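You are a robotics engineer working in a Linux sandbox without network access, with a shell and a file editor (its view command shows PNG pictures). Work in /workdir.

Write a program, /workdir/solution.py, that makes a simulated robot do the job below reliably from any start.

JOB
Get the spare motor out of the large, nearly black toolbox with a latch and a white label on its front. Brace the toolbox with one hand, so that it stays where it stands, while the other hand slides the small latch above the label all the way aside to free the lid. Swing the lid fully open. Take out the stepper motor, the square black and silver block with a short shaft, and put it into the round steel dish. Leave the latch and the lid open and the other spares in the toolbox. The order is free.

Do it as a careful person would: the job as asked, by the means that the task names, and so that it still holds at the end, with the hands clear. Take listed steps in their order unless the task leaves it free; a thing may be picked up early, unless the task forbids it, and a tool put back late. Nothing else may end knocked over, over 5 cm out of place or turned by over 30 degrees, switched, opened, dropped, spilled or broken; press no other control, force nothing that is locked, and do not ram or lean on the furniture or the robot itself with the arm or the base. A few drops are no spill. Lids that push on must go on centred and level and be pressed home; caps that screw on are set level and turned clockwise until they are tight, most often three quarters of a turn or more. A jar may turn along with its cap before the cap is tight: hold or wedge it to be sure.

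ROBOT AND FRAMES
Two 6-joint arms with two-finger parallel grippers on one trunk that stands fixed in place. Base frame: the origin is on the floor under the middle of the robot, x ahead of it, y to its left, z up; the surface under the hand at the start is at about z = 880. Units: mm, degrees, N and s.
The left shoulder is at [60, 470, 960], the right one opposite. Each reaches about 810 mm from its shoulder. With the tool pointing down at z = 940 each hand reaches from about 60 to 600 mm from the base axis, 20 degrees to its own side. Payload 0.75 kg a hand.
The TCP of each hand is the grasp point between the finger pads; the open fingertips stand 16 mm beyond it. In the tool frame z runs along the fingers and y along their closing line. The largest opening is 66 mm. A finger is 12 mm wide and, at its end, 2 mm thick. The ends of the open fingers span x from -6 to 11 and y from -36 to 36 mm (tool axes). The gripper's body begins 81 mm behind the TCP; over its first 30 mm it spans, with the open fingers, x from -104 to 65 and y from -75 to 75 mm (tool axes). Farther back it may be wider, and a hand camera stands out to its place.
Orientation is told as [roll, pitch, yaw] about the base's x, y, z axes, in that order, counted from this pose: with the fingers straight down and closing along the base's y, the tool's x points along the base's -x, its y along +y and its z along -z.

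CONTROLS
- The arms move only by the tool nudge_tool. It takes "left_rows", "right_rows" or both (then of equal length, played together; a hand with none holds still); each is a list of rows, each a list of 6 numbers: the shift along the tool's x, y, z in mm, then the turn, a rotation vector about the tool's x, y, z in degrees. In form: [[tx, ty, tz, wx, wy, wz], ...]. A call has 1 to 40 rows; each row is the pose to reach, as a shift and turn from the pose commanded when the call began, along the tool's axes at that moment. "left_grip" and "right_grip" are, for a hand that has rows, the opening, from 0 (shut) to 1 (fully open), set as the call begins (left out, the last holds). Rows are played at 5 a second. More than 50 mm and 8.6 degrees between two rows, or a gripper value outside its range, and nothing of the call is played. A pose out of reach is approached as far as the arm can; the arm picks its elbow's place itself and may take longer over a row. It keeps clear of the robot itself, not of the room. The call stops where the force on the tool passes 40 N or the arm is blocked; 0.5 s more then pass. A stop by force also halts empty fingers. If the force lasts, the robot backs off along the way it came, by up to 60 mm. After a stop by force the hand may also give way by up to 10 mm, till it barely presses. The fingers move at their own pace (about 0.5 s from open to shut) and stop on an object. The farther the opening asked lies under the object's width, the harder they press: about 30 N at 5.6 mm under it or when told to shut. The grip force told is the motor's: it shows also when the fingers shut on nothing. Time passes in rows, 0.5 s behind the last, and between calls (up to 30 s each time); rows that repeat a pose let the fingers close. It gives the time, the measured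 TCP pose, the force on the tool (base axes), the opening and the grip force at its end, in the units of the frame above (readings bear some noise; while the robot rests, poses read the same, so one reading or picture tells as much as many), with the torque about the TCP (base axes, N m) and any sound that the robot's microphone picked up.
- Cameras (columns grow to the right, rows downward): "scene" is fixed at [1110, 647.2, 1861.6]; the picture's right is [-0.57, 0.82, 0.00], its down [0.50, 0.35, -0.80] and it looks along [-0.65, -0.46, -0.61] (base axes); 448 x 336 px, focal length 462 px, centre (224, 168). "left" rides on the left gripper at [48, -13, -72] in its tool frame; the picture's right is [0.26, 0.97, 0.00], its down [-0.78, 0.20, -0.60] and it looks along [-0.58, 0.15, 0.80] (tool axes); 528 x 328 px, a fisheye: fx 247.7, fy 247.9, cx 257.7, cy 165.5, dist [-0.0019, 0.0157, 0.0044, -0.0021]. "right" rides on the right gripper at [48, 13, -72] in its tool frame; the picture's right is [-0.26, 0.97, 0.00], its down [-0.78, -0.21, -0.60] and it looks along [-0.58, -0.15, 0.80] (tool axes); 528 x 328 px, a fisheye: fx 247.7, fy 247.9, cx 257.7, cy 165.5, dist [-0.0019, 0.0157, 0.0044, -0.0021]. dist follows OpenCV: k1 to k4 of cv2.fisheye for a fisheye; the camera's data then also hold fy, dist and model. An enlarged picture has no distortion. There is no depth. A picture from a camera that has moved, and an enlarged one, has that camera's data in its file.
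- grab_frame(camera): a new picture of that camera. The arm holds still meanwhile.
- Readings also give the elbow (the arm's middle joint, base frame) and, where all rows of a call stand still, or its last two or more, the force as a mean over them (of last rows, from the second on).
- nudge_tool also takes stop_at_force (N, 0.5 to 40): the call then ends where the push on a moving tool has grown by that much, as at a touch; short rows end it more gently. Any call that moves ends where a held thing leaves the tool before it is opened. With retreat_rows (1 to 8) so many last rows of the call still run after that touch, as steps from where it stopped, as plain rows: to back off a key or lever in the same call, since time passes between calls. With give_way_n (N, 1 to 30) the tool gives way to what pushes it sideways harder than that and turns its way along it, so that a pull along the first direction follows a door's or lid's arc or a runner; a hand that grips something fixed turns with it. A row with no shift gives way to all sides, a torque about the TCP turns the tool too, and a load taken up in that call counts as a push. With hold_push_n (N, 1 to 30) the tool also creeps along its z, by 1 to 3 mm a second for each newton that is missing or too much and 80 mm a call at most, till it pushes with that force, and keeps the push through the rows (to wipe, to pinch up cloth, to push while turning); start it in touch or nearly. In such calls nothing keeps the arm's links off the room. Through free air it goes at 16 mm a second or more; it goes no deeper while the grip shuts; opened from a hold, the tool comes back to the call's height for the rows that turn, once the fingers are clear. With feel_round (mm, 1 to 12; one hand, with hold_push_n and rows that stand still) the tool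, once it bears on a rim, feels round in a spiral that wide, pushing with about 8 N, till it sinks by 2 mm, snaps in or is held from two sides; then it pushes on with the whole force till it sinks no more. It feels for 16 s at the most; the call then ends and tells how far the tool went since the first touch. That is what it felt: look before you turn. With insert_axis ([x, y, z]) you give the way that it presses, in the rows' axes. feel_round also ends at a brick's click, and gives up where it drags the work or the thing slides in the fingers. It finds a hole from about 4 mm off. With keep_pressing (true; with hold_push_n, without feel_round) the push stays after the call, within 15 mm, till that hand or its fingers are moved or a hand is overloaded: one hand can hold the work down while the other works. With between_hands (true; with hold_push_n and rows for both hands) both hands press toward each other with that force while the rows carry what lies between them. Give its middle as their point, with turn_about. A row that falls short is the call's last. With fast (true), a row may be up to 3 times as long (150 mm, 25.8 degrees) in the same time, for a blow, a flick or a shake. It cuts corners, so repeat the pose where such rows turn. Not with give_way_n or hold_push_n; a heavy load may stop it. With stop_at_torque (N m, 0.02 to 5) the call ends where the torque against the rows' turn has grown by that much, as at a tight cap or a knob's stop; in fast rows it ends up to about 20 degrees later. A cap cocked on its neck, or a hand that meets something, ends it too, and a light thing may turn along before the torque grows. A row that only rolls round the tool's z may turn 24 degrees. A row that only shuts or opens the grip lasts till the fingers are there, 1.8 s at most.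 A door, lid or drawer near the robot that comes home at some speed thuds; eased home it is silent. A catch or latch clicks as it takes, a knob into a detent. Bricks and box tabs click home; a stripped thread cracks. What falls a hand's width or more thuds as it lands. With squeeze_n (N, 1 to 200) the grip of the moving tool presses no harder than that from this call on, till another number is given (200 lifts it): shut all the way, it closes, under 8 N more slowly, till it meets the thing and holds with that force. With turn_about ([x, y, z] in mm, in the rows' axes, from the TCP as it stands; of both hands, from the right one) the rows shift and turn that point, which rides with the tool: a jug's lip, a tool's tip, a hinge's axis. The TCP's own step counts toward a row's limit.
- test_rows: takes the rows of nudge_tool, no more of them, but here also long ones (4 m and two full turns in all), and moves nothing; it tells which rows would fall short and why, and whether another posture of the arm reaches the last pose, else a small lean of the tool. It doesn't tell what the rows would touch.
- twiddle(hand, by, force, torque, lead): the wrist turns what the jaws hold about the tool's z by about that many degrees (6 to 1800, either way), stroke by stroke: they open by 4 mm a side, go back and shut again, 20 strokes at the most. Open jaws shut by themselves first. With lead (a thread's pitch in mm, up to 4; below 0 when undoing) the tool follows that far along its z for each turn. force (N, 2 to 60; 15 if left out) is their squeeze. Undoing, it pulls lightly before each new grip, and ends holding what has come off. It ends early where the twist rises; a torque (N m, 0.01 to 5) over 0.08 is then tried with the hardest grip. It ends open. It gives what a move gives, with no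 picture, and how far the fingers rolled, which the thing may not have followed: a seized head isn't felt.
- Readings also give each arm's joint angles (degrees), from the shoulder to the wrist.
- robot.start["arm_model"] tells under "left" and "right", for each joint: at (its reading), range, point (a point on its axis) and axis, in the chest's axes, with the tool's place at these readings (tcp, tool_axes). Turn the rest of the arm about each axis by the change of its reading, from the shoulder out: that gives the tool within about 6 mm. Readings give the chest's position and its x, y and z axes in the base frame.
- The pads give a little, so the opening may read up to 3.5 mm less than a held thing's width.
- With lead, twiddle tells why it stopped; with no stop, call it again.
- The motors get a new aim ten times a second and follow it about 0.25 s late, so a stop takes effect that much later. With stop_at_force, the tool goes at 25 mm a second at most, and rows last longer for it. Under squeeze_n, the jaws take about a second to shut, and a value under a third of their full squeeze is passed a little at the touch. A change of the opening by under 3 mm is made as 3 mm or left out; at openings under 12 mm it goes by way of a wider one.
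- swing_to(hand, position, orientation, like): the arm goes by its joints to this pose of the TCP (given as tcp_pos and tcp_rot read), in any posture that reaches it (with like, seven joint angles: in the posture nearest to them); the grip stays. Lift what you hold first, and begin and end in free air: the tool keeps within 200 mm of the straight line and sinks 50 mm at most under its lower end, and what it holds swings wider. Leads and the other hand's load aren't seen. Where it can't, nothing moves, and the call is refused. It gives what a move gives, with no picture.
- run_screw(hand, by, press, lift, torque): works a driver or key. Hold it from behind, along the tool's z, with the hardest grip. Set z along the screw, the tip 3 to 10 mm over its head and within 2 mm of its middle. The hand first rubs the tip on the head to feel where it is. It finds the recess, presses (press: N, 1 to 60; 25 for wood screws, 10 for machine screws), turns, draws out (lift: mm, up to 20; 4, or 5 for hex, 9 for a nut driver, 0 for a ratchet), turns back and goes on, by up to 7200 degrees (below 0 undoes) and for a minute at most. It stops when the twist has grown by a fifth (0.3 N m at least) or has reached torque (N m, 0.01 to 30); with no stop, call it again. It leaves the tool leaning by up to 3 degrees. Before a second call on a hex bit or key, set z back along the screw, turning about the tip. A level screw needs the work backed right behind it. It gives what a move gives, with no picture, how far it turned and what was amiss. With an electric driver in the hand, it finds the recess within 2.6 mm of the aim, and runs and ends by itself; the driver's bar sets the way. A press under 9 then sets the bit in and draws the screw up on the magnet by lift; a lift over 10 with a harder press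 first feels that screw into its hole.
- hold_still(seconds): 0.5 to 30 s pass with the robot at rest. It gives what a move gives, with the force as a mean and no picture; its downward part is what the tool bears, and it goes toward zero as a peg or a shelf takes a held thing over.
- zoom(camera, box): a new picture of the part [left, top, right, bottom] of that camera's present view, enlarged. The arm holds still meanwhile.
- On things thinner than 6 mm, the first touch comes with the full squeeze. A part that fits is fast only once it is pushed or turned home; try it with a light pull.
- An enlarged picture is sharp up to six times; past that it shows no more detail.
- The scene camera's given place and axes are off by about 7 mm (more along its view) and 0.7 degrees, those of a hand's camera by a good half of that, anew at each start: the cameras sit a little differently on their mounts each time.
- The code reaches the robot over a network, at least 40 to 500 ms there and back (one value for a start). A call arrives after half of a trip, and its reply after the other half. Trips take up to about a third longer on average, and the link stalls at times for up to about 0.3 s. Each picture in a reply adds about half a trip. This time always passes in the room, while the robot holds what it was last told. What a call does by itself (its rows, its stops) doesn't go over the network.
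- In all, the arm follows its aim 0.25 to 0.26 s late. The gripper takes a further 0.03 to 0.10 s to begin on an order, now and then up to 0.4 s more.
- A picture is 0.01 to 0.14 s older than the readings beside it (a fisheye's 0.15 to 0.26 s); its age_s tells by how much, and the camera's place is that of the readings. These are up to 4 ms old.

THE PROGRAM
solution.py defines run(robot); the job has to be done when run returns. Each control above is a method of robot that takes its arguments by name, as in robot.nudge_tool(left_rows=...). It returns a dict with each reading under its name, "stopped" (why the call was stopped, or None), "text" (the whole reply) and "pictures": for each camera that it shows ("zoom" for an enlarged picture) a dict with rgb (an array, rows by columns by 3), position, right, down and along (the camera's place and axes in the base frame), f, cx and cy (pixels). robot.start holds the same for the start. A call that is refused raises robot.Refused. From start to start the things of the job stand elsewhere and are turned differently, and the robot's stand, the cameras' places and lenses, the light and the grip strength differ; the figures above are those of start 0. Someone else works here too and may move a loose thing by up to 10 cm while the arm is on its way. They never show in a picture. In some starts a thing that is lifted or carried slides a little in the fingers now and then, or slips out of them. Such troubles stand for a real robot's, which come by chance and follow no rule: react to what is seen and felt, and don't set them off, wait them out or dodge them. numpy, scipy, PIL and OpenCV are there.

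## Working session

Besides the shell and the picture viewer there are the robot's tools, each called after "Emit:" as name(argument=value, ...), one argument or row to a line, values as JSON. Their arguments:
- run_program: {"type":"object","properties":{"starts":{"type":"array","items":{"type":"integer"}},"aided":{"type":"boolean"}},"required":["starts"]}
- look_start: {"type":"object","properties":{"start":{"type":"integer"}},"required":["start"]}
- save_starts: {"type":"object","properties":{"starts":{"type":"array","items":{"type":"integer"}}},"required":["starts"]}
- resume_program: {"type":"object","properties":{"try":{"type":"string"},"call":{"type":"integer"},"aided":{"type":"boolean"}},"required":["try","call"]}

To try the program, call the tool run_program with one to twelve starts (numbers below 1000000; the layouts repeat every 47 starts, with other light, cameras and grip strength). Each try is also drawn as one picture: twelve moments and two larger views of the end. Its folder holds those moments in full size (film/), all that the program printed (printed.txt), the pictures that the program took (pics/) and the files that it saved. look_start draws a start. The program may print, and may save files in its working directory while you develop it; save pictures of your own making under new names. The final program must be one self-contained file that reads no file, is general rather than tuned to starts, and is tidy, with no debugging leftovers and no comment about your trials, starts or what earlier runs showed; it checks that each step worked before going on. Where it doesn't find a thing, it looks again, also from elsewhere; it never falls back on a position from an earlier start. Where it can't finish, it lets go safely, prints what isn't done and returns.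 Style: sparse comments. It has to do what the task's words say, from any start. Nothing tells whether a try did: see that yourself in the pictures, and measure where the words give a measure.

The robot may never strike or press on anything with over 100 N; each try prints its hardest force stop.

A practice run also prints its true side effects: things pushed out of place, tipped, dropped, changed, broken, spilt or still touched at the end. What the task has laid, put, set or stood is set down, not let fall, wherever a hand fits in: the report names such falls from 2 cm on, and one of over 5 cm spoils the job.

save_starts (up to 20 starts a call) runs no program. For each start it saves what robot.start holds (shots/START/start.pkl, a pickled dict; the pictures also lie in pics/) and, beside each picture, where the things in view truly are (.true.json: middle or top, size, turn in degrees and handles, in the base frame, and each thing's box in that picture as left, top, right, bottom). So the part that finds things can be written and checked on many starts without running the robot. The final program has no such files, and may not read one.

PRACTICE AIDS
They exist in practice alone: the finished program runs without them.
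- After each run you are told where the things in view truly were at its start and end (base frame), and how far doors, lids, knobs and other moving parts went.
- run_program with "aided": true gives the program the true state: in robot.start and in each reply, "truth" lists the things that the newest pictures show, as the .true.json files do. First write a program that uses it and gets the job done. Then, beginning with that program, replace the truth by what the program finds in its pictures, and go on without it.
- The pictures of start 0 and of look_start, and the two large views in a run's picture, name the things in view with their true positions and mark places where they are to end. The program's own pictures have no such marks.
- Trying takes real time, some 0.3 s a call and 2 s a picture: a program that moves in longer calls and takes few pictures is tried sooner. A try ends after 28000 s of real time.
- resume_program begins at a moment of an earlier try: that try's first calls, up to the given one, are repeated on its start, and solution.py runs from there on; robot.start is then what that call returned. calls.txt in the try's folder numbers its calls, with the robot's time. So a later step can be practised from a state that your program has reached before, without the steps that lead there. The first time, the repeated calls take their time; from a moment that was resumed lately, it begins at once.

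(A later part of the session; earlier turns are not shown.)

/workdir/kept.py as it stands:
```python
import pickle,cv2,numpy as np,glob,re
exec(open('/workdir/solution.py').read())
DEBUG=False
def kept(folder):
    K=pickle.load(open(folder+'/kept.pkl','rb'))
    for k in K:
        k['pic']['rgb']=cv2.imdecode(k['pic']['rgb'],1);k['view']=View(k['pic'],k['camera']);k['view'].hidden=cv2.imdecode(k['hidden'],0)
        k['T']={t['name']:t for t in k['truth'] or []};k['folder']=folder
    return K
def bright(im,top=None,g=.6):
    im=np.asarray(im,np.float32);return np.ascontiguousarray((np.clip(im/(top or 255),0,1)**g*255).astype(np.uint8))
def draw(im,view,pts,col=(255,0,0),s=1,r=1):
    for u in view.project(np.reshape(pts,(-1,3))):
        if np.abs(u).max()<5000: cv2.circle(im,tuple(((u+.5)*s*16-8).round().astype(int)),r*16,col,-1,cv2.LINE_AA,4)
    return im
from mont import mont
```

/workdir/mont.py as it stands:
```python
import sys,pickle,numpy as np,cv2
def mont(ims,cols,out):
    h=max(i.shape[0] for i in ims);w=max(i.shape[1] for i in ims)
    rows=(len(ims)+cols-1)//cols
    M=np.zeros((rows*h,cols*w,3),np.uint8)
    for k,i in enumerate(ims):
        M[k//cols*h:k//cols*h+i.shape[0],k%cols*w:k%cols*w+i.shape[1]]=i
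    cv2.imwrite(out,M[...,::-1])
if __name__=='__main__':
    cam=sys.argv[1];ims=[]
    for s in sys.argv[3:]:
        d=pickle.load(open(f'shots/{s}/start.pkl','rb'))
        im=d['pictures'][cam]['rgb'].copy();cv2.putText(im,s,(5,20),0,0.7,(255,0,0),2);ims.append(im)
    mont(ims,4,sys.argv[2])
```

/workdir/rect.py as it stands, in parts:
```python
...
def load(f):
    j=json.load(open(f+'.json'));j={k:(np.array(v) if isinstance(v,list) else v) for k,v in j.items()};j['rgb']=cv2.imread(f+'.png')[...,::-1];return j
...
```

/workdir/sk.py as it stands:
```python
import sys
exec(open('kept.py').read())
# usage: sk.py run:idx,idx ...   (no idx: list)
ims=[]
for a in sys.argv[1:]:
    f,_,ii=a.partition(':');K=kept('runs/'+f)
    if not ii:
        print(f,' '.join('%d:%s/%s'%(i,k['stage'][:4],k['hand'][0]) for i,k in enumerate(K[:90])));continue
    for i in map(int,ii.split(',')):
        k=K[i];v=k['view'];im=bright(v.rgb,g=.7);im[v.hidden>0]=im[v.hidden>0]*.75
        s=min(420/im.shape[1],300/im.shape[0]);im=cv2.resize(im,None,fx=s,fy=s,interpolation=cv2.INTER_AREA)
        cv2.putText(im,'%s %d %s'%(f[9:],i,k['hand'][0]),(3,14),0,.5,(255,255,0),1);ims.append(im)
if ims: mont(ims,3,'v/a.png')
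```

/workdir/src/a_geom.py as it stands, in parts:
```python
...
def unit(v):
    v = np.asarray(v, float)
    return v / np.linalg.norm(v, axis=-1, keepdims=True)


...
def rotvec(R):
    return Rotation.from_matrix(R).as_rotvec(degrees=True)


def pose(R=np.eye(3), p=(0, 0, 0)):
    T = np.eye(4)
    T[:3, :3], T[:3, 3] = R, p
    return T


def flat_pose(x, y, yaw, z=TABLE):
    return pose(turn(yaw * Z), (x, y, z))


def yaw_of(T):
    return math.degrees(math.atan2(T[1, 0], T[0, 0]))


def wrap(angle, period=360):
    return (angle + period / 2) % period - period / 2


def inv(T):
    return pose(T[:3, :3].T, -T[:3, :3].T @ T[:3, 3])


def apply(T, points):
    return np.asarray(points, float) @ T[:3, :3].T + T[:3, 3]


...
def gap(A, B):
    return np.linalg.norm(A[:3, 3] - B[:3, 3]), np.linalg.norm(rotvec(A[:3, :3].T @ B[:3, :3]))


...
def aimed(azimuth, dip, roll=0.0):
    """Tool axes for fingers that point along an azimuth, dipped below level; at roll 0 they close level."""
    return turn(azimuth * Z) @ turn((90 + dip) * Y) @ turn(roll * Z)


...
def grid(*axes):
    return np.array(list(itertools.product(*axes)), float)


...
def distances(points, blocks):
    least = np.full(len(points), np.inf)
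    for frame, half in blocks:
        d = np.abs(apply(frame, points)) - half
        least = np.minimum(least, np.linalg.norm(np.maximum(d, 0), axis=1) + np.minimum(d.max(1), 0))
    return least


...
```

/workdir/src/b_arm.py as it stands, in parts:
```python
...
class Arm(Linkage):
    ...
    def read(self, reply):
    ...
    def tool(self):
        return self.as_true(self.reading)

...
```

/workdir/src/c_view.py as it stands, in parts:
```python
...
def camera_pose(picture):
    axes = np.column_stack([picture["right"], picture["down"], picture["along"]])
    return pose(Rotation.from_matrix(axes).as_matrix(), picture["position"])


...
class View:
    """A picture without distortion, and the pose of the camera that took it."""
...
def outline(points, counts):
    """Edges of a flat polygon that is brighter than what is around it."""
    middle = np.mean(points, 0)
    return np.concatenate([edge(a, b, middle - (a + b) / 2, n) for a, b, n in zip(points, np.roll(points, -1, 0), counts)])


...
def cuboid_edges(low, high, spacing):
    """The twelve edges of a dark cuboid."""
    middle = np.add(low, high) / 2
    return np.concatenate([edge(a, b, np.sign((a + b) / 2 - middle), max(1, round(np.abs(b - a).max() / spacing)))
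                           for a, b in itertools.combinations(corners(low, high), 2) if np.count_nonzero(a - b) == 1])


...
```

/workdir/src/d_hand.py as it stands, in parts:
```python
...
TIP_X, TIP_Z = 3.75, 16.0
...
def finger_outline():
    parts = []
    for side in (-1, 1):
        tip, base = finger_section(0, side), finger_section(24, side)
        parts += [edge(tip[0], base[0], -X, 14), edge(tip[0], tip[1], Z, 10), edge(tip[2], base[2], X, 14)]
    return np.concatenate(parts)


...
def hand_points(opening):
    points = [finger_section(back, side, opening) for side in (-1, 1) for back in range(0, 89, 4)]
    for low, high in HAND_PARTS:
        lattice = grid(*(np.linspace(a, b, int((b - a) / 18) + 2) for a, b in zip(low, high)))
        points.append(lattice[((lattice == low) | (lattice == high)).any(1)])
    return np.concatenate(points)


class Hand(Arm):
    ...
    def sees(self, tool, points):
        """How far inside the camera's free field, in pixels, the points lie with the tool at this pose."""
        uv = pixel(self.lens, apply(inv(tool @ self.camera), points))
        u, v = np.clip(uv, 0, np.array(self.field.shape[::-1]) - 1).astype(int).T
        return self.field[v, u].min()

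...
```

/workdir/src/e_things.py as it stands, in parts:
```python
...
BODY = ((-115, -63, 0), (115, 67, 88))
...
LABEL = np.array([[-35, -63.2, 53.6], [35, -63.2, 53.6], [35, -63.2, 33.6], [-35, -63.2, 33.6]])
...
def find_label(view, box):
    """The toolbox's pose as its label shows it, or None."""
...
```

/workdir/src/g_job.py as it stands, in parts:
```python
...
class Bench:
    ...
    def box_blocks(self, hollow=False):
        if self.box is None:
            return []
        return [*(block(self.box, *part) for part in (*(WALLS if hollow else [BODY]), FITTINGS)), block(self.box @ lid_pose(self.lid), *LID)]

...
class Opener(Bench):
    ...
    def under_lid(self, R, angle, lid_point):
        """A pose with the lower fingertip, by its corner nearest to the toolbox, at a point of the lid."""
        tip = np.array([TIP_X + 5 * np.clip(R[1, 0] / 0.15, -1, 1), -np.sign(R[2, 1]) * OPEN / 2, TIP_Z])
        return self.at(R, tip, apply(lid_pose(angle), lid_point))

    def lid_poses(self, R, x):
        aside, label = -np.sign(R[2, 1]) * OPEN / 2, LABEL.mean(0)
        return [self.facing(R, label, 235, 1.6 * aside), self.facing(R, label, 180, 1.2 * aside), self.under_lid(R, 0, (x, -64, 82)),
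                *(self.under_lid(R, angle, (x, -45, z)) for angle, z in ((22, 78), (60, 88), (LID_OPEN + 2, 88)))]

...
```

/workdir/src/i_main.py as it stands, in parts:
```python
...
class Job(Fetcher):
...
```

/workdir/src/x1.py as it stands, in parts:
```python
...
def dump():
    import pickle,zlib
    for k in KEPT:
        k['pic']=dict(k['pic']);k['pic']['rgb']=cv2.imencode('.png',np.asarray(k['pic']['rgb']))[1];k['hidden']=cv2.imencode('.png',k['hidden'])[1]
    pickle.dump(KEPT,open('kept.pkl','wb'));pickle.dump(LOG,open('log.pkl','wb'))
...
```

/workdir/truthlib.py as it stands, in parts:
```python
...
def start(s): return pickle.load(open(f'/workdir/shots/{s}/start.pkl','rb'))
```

View /workdir/runs/029_start118/film.png

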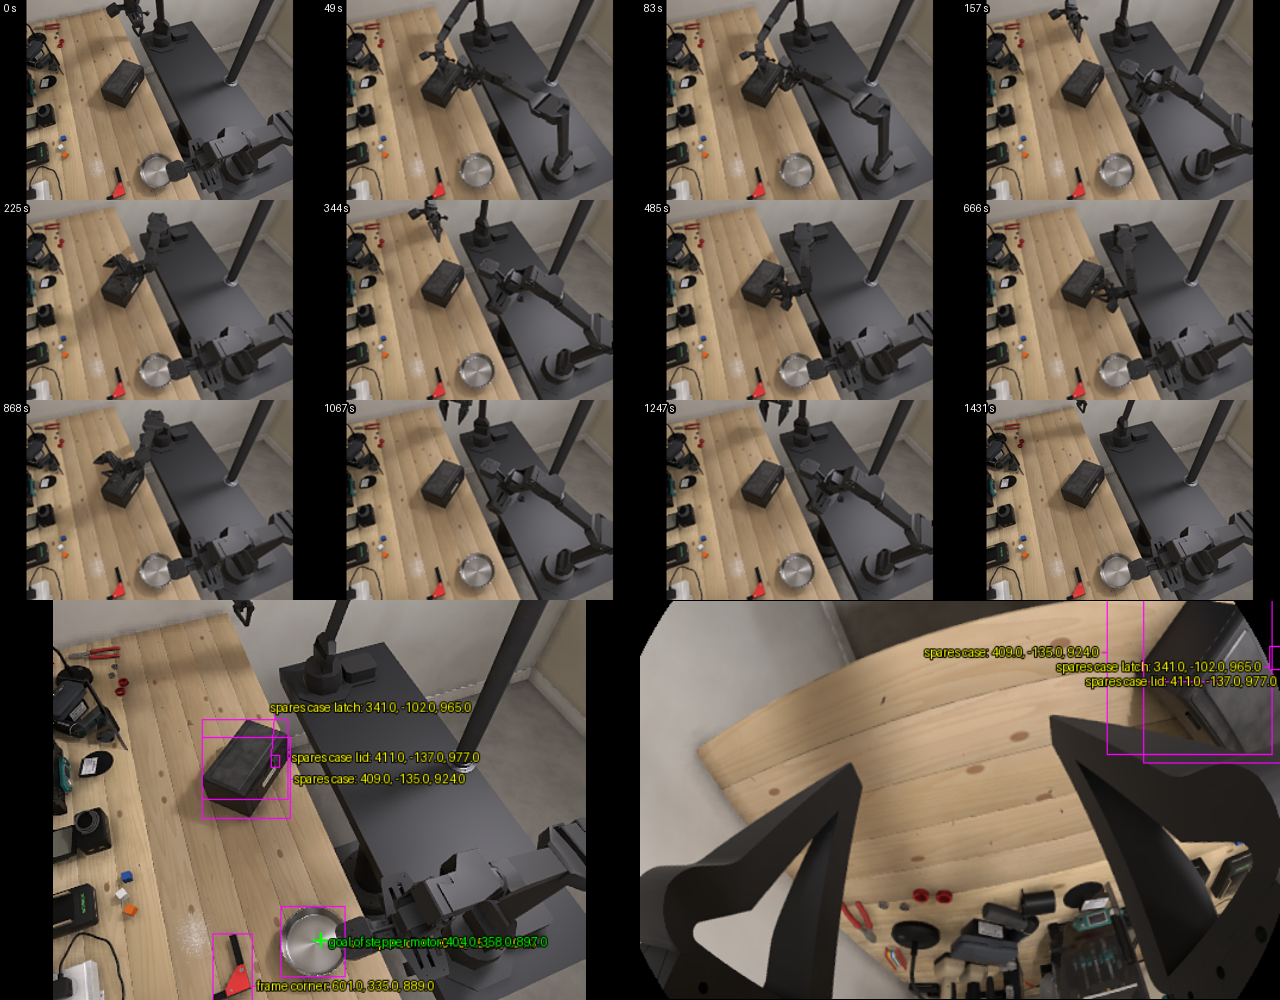

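```bash
cd /workdir; grep -n "" runs/029_start118/calls.txt | cut -c1-150 | sed -n 55,110p; cat src/y1.py | head -30; cat build.sh
```

```text
55:55 75.7 s nudge_tool
56:56 76.6 s nudge_tool
57:57 77.6 s nudge_tool
58:58 78.6 s nudge_tool
59:59 79.5 s nudge_tool
60:60 81.4 s nudge_tool
61:61 82.7 s nudge_tool
62:62 82.8 s zoom
63:63 84.1 s nudge_tool
64:64 86.0 s nudge_tool
65:65 87.8 s nudge_tool
66:66 91.7 s nudge_tool
67:67 97.4 s nudge_tool
68:68 103.7 s nudge_tool
69:69 103.9 s zoom
70:70 106.0 s nudge_tool
71:71 106.2 s zoom
72:72 108.4 s nudge_tool
73:73 109.8 s nudge_tool
74:74 110.6 s nudge_tool
75:75 112.0 s nudge_tool
76:76 118.1 s nudge_tool
77:77 119.4 s nudge_tool
78:78 120.9 s nudge_tool
79:79 126.4 s nudge_tool
80:80 129.3 s nudge_tool
81:81 131.6 s nudge_tool
82:82 135.8 s nudge_tool
83:83 138.5 s nudge_tool
84:84 138.6 s zoom
85:85 138.9 s zoom
86:86 139.8 s zoom
87:87 141.1 s zoom
88:88 141.9 s zoom
89:89 142.5 s zoom
90:90 157.4 s nudge_tool
91:91 161.3 s nudge_tool
92:92 161.4 s zoom
93:93 161.8 s zoom
94:94 163.4 s nudge_tool
95:95 163.5 s zoom
96:96 166.8 s nudge_tool
97:97 168.1 s nudge_tool
98:98 169.2 s nudge_tool
99:99 170.3 s nudge_tool
100:100 171.4 s nudge_tool
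101:101 172.5 s nudge_tool
102:102 173.6 s nudge_tool
103:103 174.7 s nudge_tool
104:104 176.0 s nudge_tool
105:105 177.1 s nudge_tool
106:106 177.3 s zoom
107:107 178.5 s nudge_tool
108:108 180.6 s nudge_tool
109:109 182.3 s nudge_tool
110:110 186.4 s nudge_tool
def run(robot):
    import io,contextlib,traceback
    buf=io.StringIO()
    with contextlib.redirect_stdout(buf):
        try: go(robot)
        except Exception as e: traceback.print_exc(file=buf);err=repr(e)
        else: err='ok'
        finally: dump()
    open('out.txt','w').write(buf.getvalue());print(err)
def case(robot):
    r=robot.grab_frame(camera='scene');c=[t for t in r['truth'] if t['name']=='spares case'][0];return flat_pose(*c['centre'][:2],c['yaw'])
def go(robot):
    global JOB
    j=JOB=Opener(robot);j.box=case(robot);D=[]
    for h,p in ((j.right,(560,-330,TABLE)),(j.right,(430,-330,TABLE))):
      h.opening=0.;p=np.array(p);out=heading(h.bearing(p));side=np.cross(Z,out)
      for dip,way,Ns,st in ((43,out,(0,8,16,22),7),(72,side,(0,7,14),14)):
        if dip==43 and p[0]<500: continue
        on=placed(aimed(h.bearing(p),dip),TIP,p)
        j.go(h,shifted(on,50*Z));h.touch_down(on,25);on=h.tool
        for N in Ns:
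          try:
            for sg,k in [(1,k) for k in(1,2,3)]+[(-1,k) for k in (2,1,0,-1,-2,-3)]+[(1,k) for k in(-2,-1,0)]:
                q0=h.q;h.move(shifted(on,k*st*way+(N==0)*12*Z),pace=5,load=h.give(h.q,TIP)@(-N*Z))
                D.append((p[0],dip,N,sg,k,q0)+LOG[-1][1:])
          except Stopped as e: print('stop',dip,N)
        h.drive([h.q]*2,0);h.move(shifted(h.tool,50*Z))
    import pickle;pickle.dump(D,open('D.pkl','wb'))
cd /workdir; cat src/[a-i]_*.py src/x1.py src/x2.py > solution.py
```

```bash
cd /workdir; cat > src/y4.py <<'EOF'
def run(robot):
    import pickle
    out={}
    r=robot.grab_frame(camera='right');out['right']=r['pictures']['right'];out['r']={k:v for k,v in r.items() if k!='pictures'}
    r=robot.zoom(camera='right',box=[100,20,430,320]);out['rz']=r['pictures']['zoom']
    r=robot.grab_frame(camera='scene');out['scene']=r['pictures']['scene']
    r=robot.zoom(camera='scene',box=[130,95,210,160]);out['sz']=r['pictures']['zoom']
    pickle.dump(out,open('o.pkl','wb'));print('ok')
EOF
cat src/[a-i]_*.py src/x1.py src/y4.py > solution.py
```

```text
(no output)
```

Emit:
resume_program(
  try="029_start118",
  call=75,
  aided=true,
)

```text
start 118: the program ran to its end; ended at 113 s after 4 calls; force stops 0; side effects: none; picture: runs/030_start118/film.png
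truly, at the start (base frame, mm): spares case middle [409.0, -138.0, 924.0], turned -136.0 degrees; spares case latch middle [359.0, -87.0, 965.0], slid to 0.0 (shut 0.0, open 26.0); spares case lid middle [410.0, -140.0, 977.0], turned to -0.0 degrees (shut 0.0, open 96.0); steel parts dish middle [404.0, 358.0, 901.0], turned -14.0 degrees; frame corner screw middle [570.0, 357.0, 902.0], turned to -0.0 degrees (shut 0.0, open 1440.0); glass wash jar middle [590.0, 570.0, 925.0], turned -90.0 degrees; frame corner middle [601.0, 335.0, 889.0], turned -90.0 degrees
truly, at the end (base frame, mm): spares case middle [409.0, -138.0, 924.0], turned -136.0 degrees; spares case lid middle [411.0, -140.0, 977.0], turned to -0.0 degrees (shut 0.0, open 96.0); steel parts dish middle [404.0, 358.0, 901.0], turned -14.0 degrees; blue test cube middle [772.0, 48.0, 890.0], turned -90.0 degrees; frame corner screw middle [570.0, 357.0, 902.0], turned to -0.0 degrees (shut 0.0, open 1440.0); glass wash jar middle [590.0, 570.0, 925.0], turned -90.0 degrees; frame corner middle [601.0, 335.0, 889.0], turned -90.0 degrees; white test cube middle [788.0, 90.0, 890.0], turned -65.0 degrees; orange test cube middle [775.0, 135.0, 890.0], turned -40.0 degrees; braided cable middle [834.0, -117.0, 931.0]; power bank middle [832.0, -102.0, 904.0], turned -90.0 degrees
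truly, parts that move: spares case latch slides from 0 (shut) to 26 (open) mm: 0 at the start, 0 to 26 on the way, 26 at the end; spares case lid turns from 0 (shut) to 96 (open) degrees: -0 at the start, -0 to -0 on the way, -0 at the end; frame corner screw turns from 0 (shut) to 1440 (open) degrees: -0 at the start, -0 to -0 on the way, -0 at the end
ok
```

```bash
cd /workdir; cat > t19.py <<'EOF'
exec(open('kept.py').read())
o=pickle.load(open('runs/030_start118/o.pkl','rb'))
mont([bright(o[k]['rgb'],g=.5) for k in ('rz','sz')],2,'v/a.png')
print(o['r']['text'][:900])
EOF
python t19.py
```

```text
taken
```

View /workdir/v/a.png

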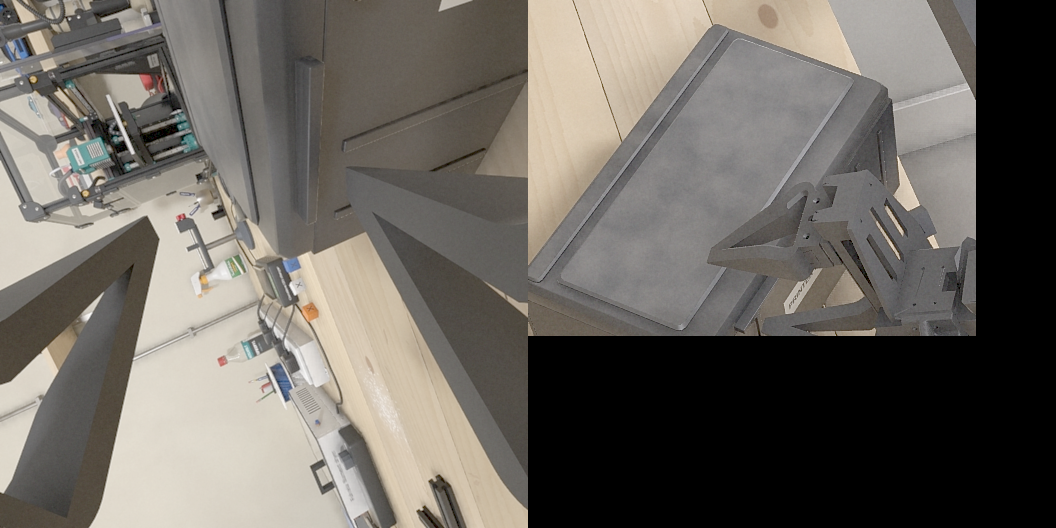

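```bash
cd /workdir; cat > t19.py <<'EOF'
exec(open('kept.py').read())
o=pickle.load(open('runs/030_start118/o.pkl','rb'))
K=kept('runs/029_start118');L=[i for i,k in enumerate(K) if k['stage']=='lid'][:2];print(L)
k=K[L[1]];box=k['box'];v=k['view']
seen=find_label(v,box);tool=box@inv(seen)@k['tool'];cam=inv(k['tool'])@k['camera']
es=tool[:3,3]-k['reading'][:3,3];et=tool[:3,:3]@k['reading'][:3,:3].T
mount=inv(k['reading'])@camera_pose(k['pic'])
rd=camera_pose(o['rz'])@inv(mount)
T=pose(et@rd[:3,:3],rd[:3,3]+es)
print('tip',apply(inv(box)@T,[TIP_X,33,16]),apply(inv(box)@T,[TIP_X,-33,16]),'cam in box',apply(inv(box)@T@cam,[0,0,0]))
w=View(o['rz'],T@cam)
im=cv2.resize(bright(w.rgb,g=.5),None,fx=2,fy=2)
draw(im,w,apply(box,cuboid_edges((-90,-74,92),(-35,-63,96),3)[:,0]),s=2)
draw(im,w,apply(box,cuboid_edges(*BODY,3)[:,0]),(0,255,0),s=2)
draw(im,w,apply(box,LABEL),(0,0,255),s=2,r=3)
draw(im,w,apply(T,finger_outline()[:,0]),(255,255,0),s=2)
cv2.imwrite('v/a.png',im[...,::-1])
print(k['T']['spares case'],box[:3,3],yaw_of(box))
print('q',k['qs'][0],o['r']['right_joint angles'])
EOF
python t19.py
```

```text
[15, 16]
tip [-63.68 -66.02  81.58] [-70.01 -44.4  143.62] cam in box [  -3.22 -124.65  130.56]
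{'name': 'spares case', 'centre': [409.0, -138.0, 924.0], 'size': [230.0, 134.0, 88.0], 'yaw': -136.0, 'tilt': 0, 'foot_top_z': [880.0, 968.0]} [ 412.39 -136.84  880.  ] -131.91549885058188Traceback (most recent call last):
  File "/workdir/t19.py", line 19, in <module>
    print('q',k['qs'][0],o['r']['right_joint angles'])
                         ~~~~~~^^^^^^^^^^^^^^^^^^^^^^
KeyError: 'right_joint angles'
```

View /workdir/v/a.png

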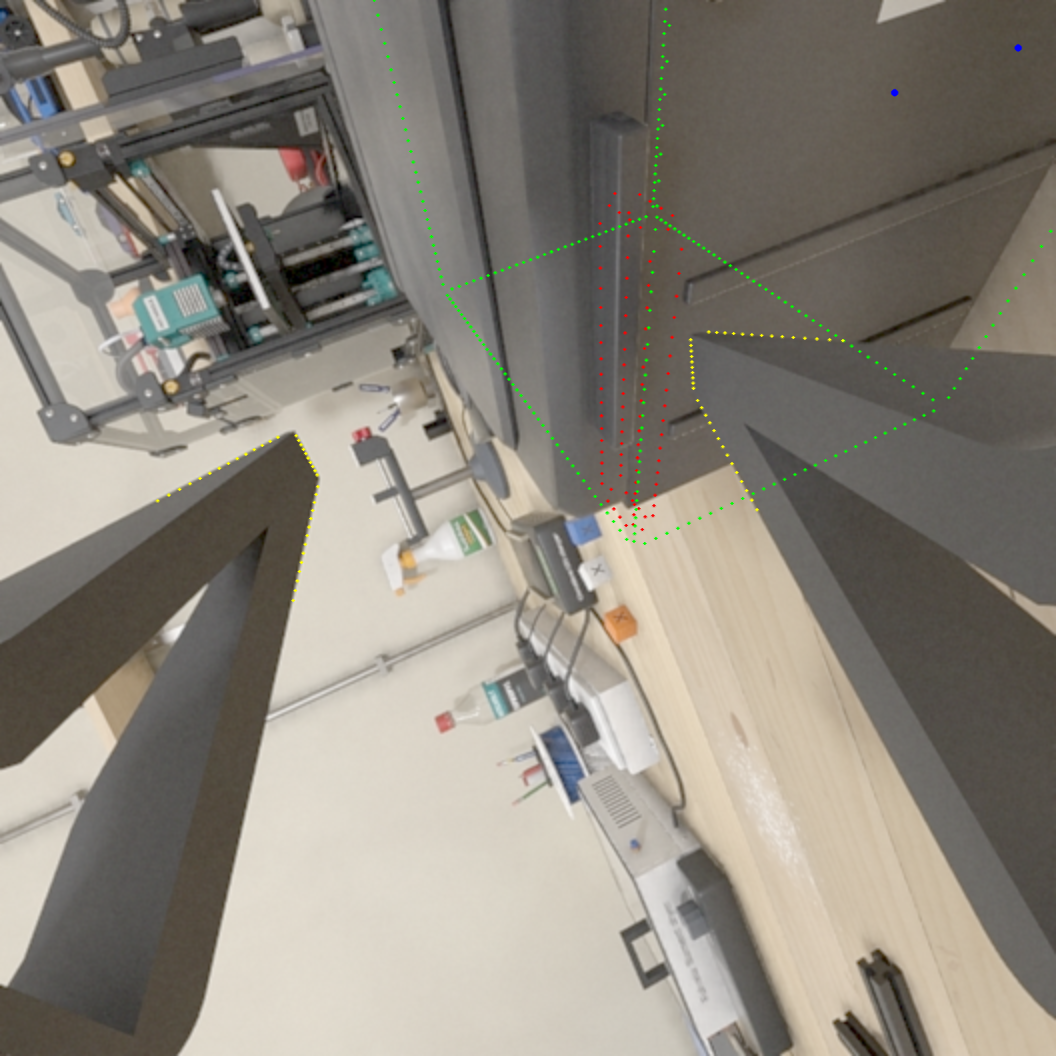

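```bash
cd /workdir; sh build.sh; cat > t20.py <<'EOF'
exec(open('kept.py').read())
import sys
D=[]
for f in sorted(glob.glob('runs/02[6-9]_start*')):
    try: K=kept(f)
    except Exception as e: continue
    last={}
    for i,k in enumerate(K[:40]):
        if k['stage'] not in('latch','lid','latched') or k['box'] is None: continue
        v=k['view'];seen=find_label(v,k['box'])
        if seen is None: continue
        tool=k['box']@inv(seen)@k['tool']
        if gap(tool,k['tool'])[0]>40: continue
        c=k['T'].get('spares case')
        D.append(dict(f=f,i=i,stage=k['stage'],hand=k['hand'],tool=tool,reading=k['reading'],box=k['box'],truth=c,q=k['qs'][0 if k['hand']=='right' else 1]))
pickle.dump(D,open('fix.pkl','wb'));print(len(D))
EOF
time python t20.py
```

```text
107
real	0m15.757s
user	0m13.796s
sys	0m2.049s
```

```bash
cd /workdir; cat > t21.py <<'EOF'
exec(open('kept.py').read())
D=pickle.load(open('fix.pkl','rb'))
R=[];P=[]
for a,b in zip(D,D[1:]):
    if a['f']!=b['f'] or a['hand']!=b['hand'] or a['stage']!=b['stage'] or a['stage']=='latched': continue
    d=b['reading'][:3,3]-a['reading'][:3,3];t=b['tool'][:3,3]-a['tool'][:3,3]
    if np.linalg.norm(d)<30: continue
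    e=rotvec(a['tool'][:3,:3]@a['reading'][:3,:3].T)
    ye=wrap(yaw_of(a['box'])-a['truth']['yaw'],180)
    r=t-d;p=[np.cross(np.radians(e*m),d) for m in ((1,1,0),(0,0,1))]+[np.cross(np.radians(ye*Z),d),d]
    print(a['f'][5:],a['stage'],a['hand'][0],'err',e.round(1),'yawerr %.1f'%ye,'res',r.round(1),'along %.1f of %.0f'%(r@unit(d),np.linalg.norm(d)),'q3 %.0f'%a['q'][2])
    R.append(r);P.append(np.array(p).T)
R=np.concatenate(R);P=np.concatenate(P)
for cols in([0,1],[0,1,3],[0,1,2,3],[2]):
    x=np.linalg.lstsq(P[:,cols],R,rcond=None)[0];print(cols,x,R.std(),(R-P[:,cols]@x).std())
EOF
python t21.py
```

```text
027_start105 latch r err [ 0.4  1.7 -1.6] yawerr 0.0 res [-1.7  0.2  3.4] along -1.9 of 65 q3 133
027_start107 latch r err [ 1.2 -2.1  0.5] yawerr 0.0 res [-0.8 -0.5  0.6] along -0.9 of 63 q3 127
027_start109 latch l err [-2.2  2.   0.7] yawerr -0.0 res [-0.6 -2.3  5.7] along 1.5 of 70 q3 112
027_start111 latch l err [-0.6  0.6 -1. ] yawerr 0.0 res [-1.2  2.4  1.2] along -2.6 of 64 q3 114
028_start105 latch r err [ 0.2  1.7 -1.6] yawerr 0.0 res [-2.1  0.6  3. ] along -2.2 of 65 q3 133
028_start107 latch r err [ 1.2 -2.2  0.6] yawerr 0.0 res [-0.4 -0.8  0.8] along -0.5 of 63 q3 127
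028_start108 latch r err [ 2.2  1.9 -2.9] yawerr 0.0 res [ 0.6 -0.7  1.3] along 0.4 of 63 q3 119
029_start113 latch l err [ 2.7 -3.8  0.6] yawerr 2.8 res [ 0.8  1.  -1.7] along -0.2 of 58 q3 111
029_start113 lid l err [ 2.5 -4.   0.2] yawerr 0.8 res [-0.9  1.6  1.4] along -2.2 of 58 q3 115
029_start114 latch l err [ 0.2  2.7 -0.7] yawerr -3.8 res [-5.3  2.3  2.3] along -2.5 of 70 q3 114
029_start114 lid l err [-0.1  3.9 -2.5] yawerr -4.8 res [-4.7  0.6  1.5] along -2.3 of 60 q3 132
029_start115 latch l err [-1.3 -0.9 -1.5] yawerr 0.5 res [ 0.5 -0.7  1.9] along 0.2 of 62 q3 78
029_start115 lid l err [-1.2 -1.8 -3.5] yawerr -1.5 res [-2.2 -0.6  1.2] along -0.6 of 59 q3 118
029_start116 latch r err [ 2.1 -1.8 -2.2] yawerr 0.8 res [1.2 2.  2.5] along 0.2 of 66 q3 66
029_start116 lid l err [-0.4 -0.4 -2.2] yawerr -0.2 res [-0.3 -0.5  0.6] along -0.1 of 58 q3 112
029_start117 latch r err [-0.4 -1.7  0.6] yawerr -0.7 res [-1.1 -0.6  2.8] along -1.3 of 63 q3 98
029_start117 lid r err [-0.4 -0.7 -0.5] yawerr -1.7 res [-1.9 -1.1  2.3] along -3.0 of 56 q3 121
029_start118 latch l err [ 0.5 -1.   2.7] yawerr 4.1 res [2.4 2.3 2.3] along -1.0 of 58 q3 93
029_start118 lid r err [ 2.2 -2.   4.7] yawerr 4.1 res [-0.7  5.7  0.6] along -1.1 of 72 q3 66
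029_start118 latch l err [ 0.6 -1.1  3. ] yawerr 4.5 res [3.3 1.8 2.1] along -0.3 of 60 q3 94
029_start118 lid r err [ 2.3 -2.   5.1] yawerr 4.5 res [-1.3  5.5  0.4] along -0.5 of 73 q3 72
029_start118 latch l err [ 0.6 -1.1  2.9] yawerr 4.4 res [3.3 2.2 1.9] along -0.4 of 59 q3 94
029_start119 latch r err [-1.1  0.9  2.6] yawerr 0.0 res [-0.6  0.6  0.3] along 0.3 of 59 q3 104
029_start119 lid r err [-0.8  0.9  2.5] yawerr 0.0 res [-0.6  0.4  1.1] along -0.3 of 59 q3 93
029_start120 latch r err [ 1.8 -2.2 -0.8] yawerr 3.2 res [-2.3  4.1  2.1] along 0.9 of 79 q3 120
029_start120 lid r err [-0.8  1.3 -2.2] yawerr 1.2 res [-2.   1.6 -0.2] along 0.2 of 55 q3 120
029_start121 latch l err [ 1.9 -2.1 -1.6] yawerr 1.6 res [1.1 1.5 1.2] along -1.3 of 62 q3 118
029_start121 lid l err [ 2.4 -2.4 -1.7] yawerr 1.6 res [-1.1  1.3  3.1] along -3.1 of 58 q3 135
029_start122 latch r err [-2.  -0.8  0.6] yawerr -1.2 res [-1.1 -1.   1.6] along -1.3 of 54 q3 126
029_start122 lid r err [-2.3 -0.9  0.3] yawerr -1.2 res [ 0.1 -1.2  2.2] along -1.6 of 58 q3 145
029_start123 latch r err [ 2.1  2.4 -0.6] yawerr 0.5 res [-1.3  0.6  1.9] along -1.5 of 61 q3 127
029_start123 lid r err [ 1.7  2.9 -0.8] yawerr 0.5 res [-0.3 -3.6  2.4] along -3.4 of 57 q3 144
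[0, 1] [0.26 0.62] 1.9668826020178907 1.7799931839201188
[0, 1, 3] [ 0.26  0.62 -0.02] 1.9668826020178907 1.6761212494022075
[0, 1, 2, 3] [ 0.    0.07  0.96 -0.02] 1.9668826020178907 1.3617455989790241
[2] [0.99] 1.9668826020178907 1.487461967821922
```

```bash
cd /workdir; cat > t22.py <<'EOF'
exec(open('kept.py').read())
class Rb: pass
rb=Rb();rb.start=pickle.load(open(sorted(glob.glob('shots/*/start.pkl'))[0],'rb'))
j=Job(rb);j.box=flat_pose(450,0,-90)
for hand in j.hands:
  for roll in (-90,90):
    for az in (42,66,90,114,138):
      out=[]
      for dip in (8,20):
        R=aimed(az,dip,roll);best=None
        offs=grid(range(-30,101,10),range(-100,-19,10),range(-40,41,10));offs=offs[np.argsort(np.linalg.norm(offs,axis=1))]
        for o in offs:
            T=j.under_lid(R,0,np.array([-60,-64,82])+o)
            if hand.sees(T,apply(j.box,outline(LABEL,(5,2,5,2))[:,0]))>10 and distances(apply(T,hand_points(66)),j.box_blocks()).min()>14: best=o;break
        c=j.lid_poses(R,-60)
        out.append('%s %s (was %.0f)'%(best,best is not None and round(np.linalg.norm(best)),gap(c[1],c[2])[0]))
      print(hand.name,roll,az,*out)
EOF
python t22.py
```

```text
right -90 42 [ 10. -30.  20.] 37 (was 59) [ 10. -30.  20.] 37 (was 51)
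right -90 66 [ 30. -40. -40.] 64 (was 83) [ 30. -40. -30.] 58 (was 76)
right -90 90 [ 60. -40. -40.] 82 (was 109) [ 60. -40. -30.] 78 (was 102)
right -90 114 [ 80. -40. -40.] 98 (was 130) [ 80. -40. -20.] 92 (was 123)
right -90 138 [ 70. -20. -30.] 79 (was 143) [ 80. -20.  30.] 88 (was 136)
right 90 42 [  0. -30.   0.] 30 (was 61) [  0. -30.   0.] 30 (was 53)
right 90 66 [-10. -20. -30.] 37 (was 85) [-10. -30. -10.] 33 (was 78)
right 90 90 [  0. -20. -30.] 36 (was 110) [  0. -30. -20.] 36 (was 103)
right 90 114 [  0. -20. -30.] 36 (was 131) [  0. -30. -20.] 36 (was 124)
right 90 138 [ 10. -30. -30.] 44 (was 143) [ 10. -30. -30.] 44 (was 137)
left -90 42 [-10. -30.   0.] 32 (was 59) [  0. -30. -10.] 32 (was 51)
left -90 66 [ 10. -30.   0.] 32 (was 83) [ 10. -30.   0.] 32 (was 76)
left -90 90 [ 20. -30.  10.] 37 (was 109) [ 10. -20.  30.] 37 (was 102)
left -90 114 [ 20. -30.  10.] 37 (was 130) [ 20. -20.  30.] 41 (was 123)
left -90 138 [ 30. -30. -10.] 44 (was 143) [ 30. -30.   0.] 42 (was 136)
left 90 42 [ 20. -30.   0.] 36 (was 61) [  0. -30.   0.] 30 (was 53)
left 90 66 [  0. -40. -40.] 57 (was 85) [-30. -30. -20.] 47 (was 78)
left 90 90 [-30. -30. -30.] 52 (was 110) [  0. -40. -30.] 50 (was 103)
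left 90 114 [-30. -30. -30.] 52 (was 131) [  0. -40. -30.] 50 (was 124)
left 90 138 [  0. -30. -40.] 50 (was 143) [  0. -50. -40.] 64 (was 137)
```

```bash
cd /workdir; head -40 runs/029_start124/out.txt; grep -h -A8 "== survey" runs/029_start1*/out.txt | grep -E "sight|label" | grep -v "0\.[0-9]*, 0" | head -70
```

```text
== survey
calib right [-0.2  0.9 -4.8] [1. 1.]
calib left [-1.5  2.   2.8] [1. 1.]
  sight right [0.78] [77] ([393.0, -170.0, 874.0], 87)
  sight left [0.83] [43] ([348.0, -159.0, 906.0], 82)
  label 0.0 2 lid 0
  sight None [0.69] [90] ([208.0, 151.0, 880.0], 91)
  label 0.0 2 lid 0
  sight right [0.61] [22] ([391.0, -160.0, 863.0], 88)
  sight left [0.97] [86] ([342.0, -163.0, 903.0], 82)
  label -0.2 2 lid 0
  sight None [0.91] [79] ([373.0, -134.0, 888.0], 86)
  label -0.2 3 lid 0
  sight right [0.86] [59] ([398.0, -165.0, 879.0], 87)
  sight left [0.88] [53] ([353.0, -164.0, 903.0], 82)
  label 0.0 2 lid 0
  sight None [0.79] [60] ([373.0, -135.0, 887.0], 86)
  label 0.0 3 lid 0
  sight right [0.69] [133] ([217.0, 95.0, 873.0], 91)
  sight left [0.72] [72] ([357.0, -163.0, 894.0], 81)
  label 0.0 1 lid 0
  sight None [0.66] [56] ([362.0, -143.0, 881.0], 93)
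  label 0.0 2 lid 0
Setback: did not find the toolbox
== survey
  sight right [0.77] [79] ([393.0, -170.0, 874.0], 87)
  sight left [0.79] [37] ([349.0, -160.0, 906.0], 82)
  label 0.0 2 lid 0
  sight None [0.73] [95] ([208.0, 198.0, 880.0], 91)
  label 0.0 2 lid 0
  sight right [0.68] [24] ([391.0, -159.0, 863.0], 88)
  sight left [0.97] [85] ([342.0, -163.0, 903.0], 82)
  label -0.2 2 lid 0
  sight None [0.88] [76] ([373.0, -134.0, 888.0], 86)
  label -0.2 3 lid 0
  sight right [0.85] [59] ([399.0, -165.0, 879.0], 87)
  sight left [0.88] [52] ([353.0, -163.0, 903.0], 83)
  label 0.0 2 lid 0
  sight None [0.81] [61] ([373.0, -135.0, 887.0], 86)
  label 0.0 3 lid 0
  sight right [0.62] [54] ([335.0, -102.0, 885.0], 49)
  sight left [0.76] [61] ([351.0, -134.0, 909.0], 50)
  label -0.9 2 lid 0
  label 0.9 2 lid 96.0
  sight right [0.79] [58] ([361.0, -50.0, 881.0], 11)
  sight left [0.98] [102] ([350.0, -40.0, 868.0], 8)
  label -1.2 2 lid 0
  label 1.2 2 lid 96.0
  sight right [0.85] [122] ([400.0, -12.0, 870.0], 172)
  sight left [0.84] [58] ([428.0, -15.0, 891.0], 174)
  label 1.2 2 lid 0
  label 0.9 2 lid 96.0
  sight right [0.9] [52] ([457.0, -67.0, 882.0], 78)
  sight left [0.94] [90] ([436.0, -63.0, 878.0], 74)
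  label -0.7 2 lid 0
  label 0.8 2 lid 96.0
  sight right [0.79] [43] ([444.0, -98.0, 875.0], 88)
  sight left [0.89] [65] ([439.0, -106.0, 887.0], 89)
  label -0.8 2 lid 0
  label 0.9 2 lid 96.0
  sight right [0.66] [56] ([404.0, -139.0, 883.0], 48)
  sight left [0.75] [50] ([436.0, -136.0, 880.0], 48)
  label -0.9 2 lid 0
  label 0.9 2 lid 0
  label 0.9 2 lid 0
  label 0.9 2 lid 0
  label 0.9 2 lid 0
  label 0.9 2 lid 0
  label 0.9 2 lid 0
  label 0.9 2 lid 0
  label 0.9 2 lid 0
  label 0.9 2 lid 0
  label 0.9 2 lid 0
  label 0.9 2 lid 0
  label 0.9 2 lid 0
  label 0.9 2 lid 0
  label 0.9 2 lid 0
  sight right [0.76] [41] ([434.0, -68.0, 895.0], 11)
  sight left [0.92] [132] ([419.0, -102.0, 889.0], 10)
  label 0.6 2 lid 0
  label 0.6 2 lid 96.0
  label 0.6 2 lid 96.0
  label 0.6 1 lid 96.0
  label 0.6 1 lid 96.0
  label 0.6 2 lid 96.0
  sight right [0.66] [37] ([548.0, -142.0, 866.0], 140)
  sight left [0.43] [16] ([568.0, -170.0, 886.0], 136)
  label -0.8 1 lid 0
  label 0.8 2 lid 96.0
  label 0.8 1 lid 96.0
  sight right [0.71] [60] ([421.0, 23.0, 882.0], 29)
  sight left [0.99] [103] ([417.0, 4.0, 892.0], 25)
  label -0.7 2 lid 0
  label 1.2 2 lid 96.0
  sight right [0.93] [64] ([408.0, -154.0, 877.0], 106)
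  sight left [0.78] [71] ([439.0, -127.0, 857.0], 111)
  label -0.3 2 lid 0
  sight None [0.89] [92] ([415.0, -148.0, 892.0], 108)
  label 0.5 2 lid 96.0
  sight right [0.94] [97] ([445.0, -120.0, 876.0], 123)
  sight left [0.7] [125] ([439.0, -109.0, 887.0], 124)
  label -0.5 2 lid 0
  label 0.6 2 lid 96.0
  sight right [0.78] [77] ([393.0, -170.0, 874.0], 87)
  sight left [0.83] [43] ([348.0, -159.0, 906.0], 82)
  label 0.0 2 lid 0
  sight None [0.69] [90] ([208.0, 151.0, 880.0], 91)
  label 0.0 2 lid 0
  sight right [0.61] [22] ([391.0, -160.0, 863.0], 88)
  sight right [0.77] [79] ([393.0, -170.0, 874.0], 87)
```

```bash
cd /workdir; python sk.py 029_start124:2,3,4,5,6,7,8,9,10
```

```text
(no output)
```

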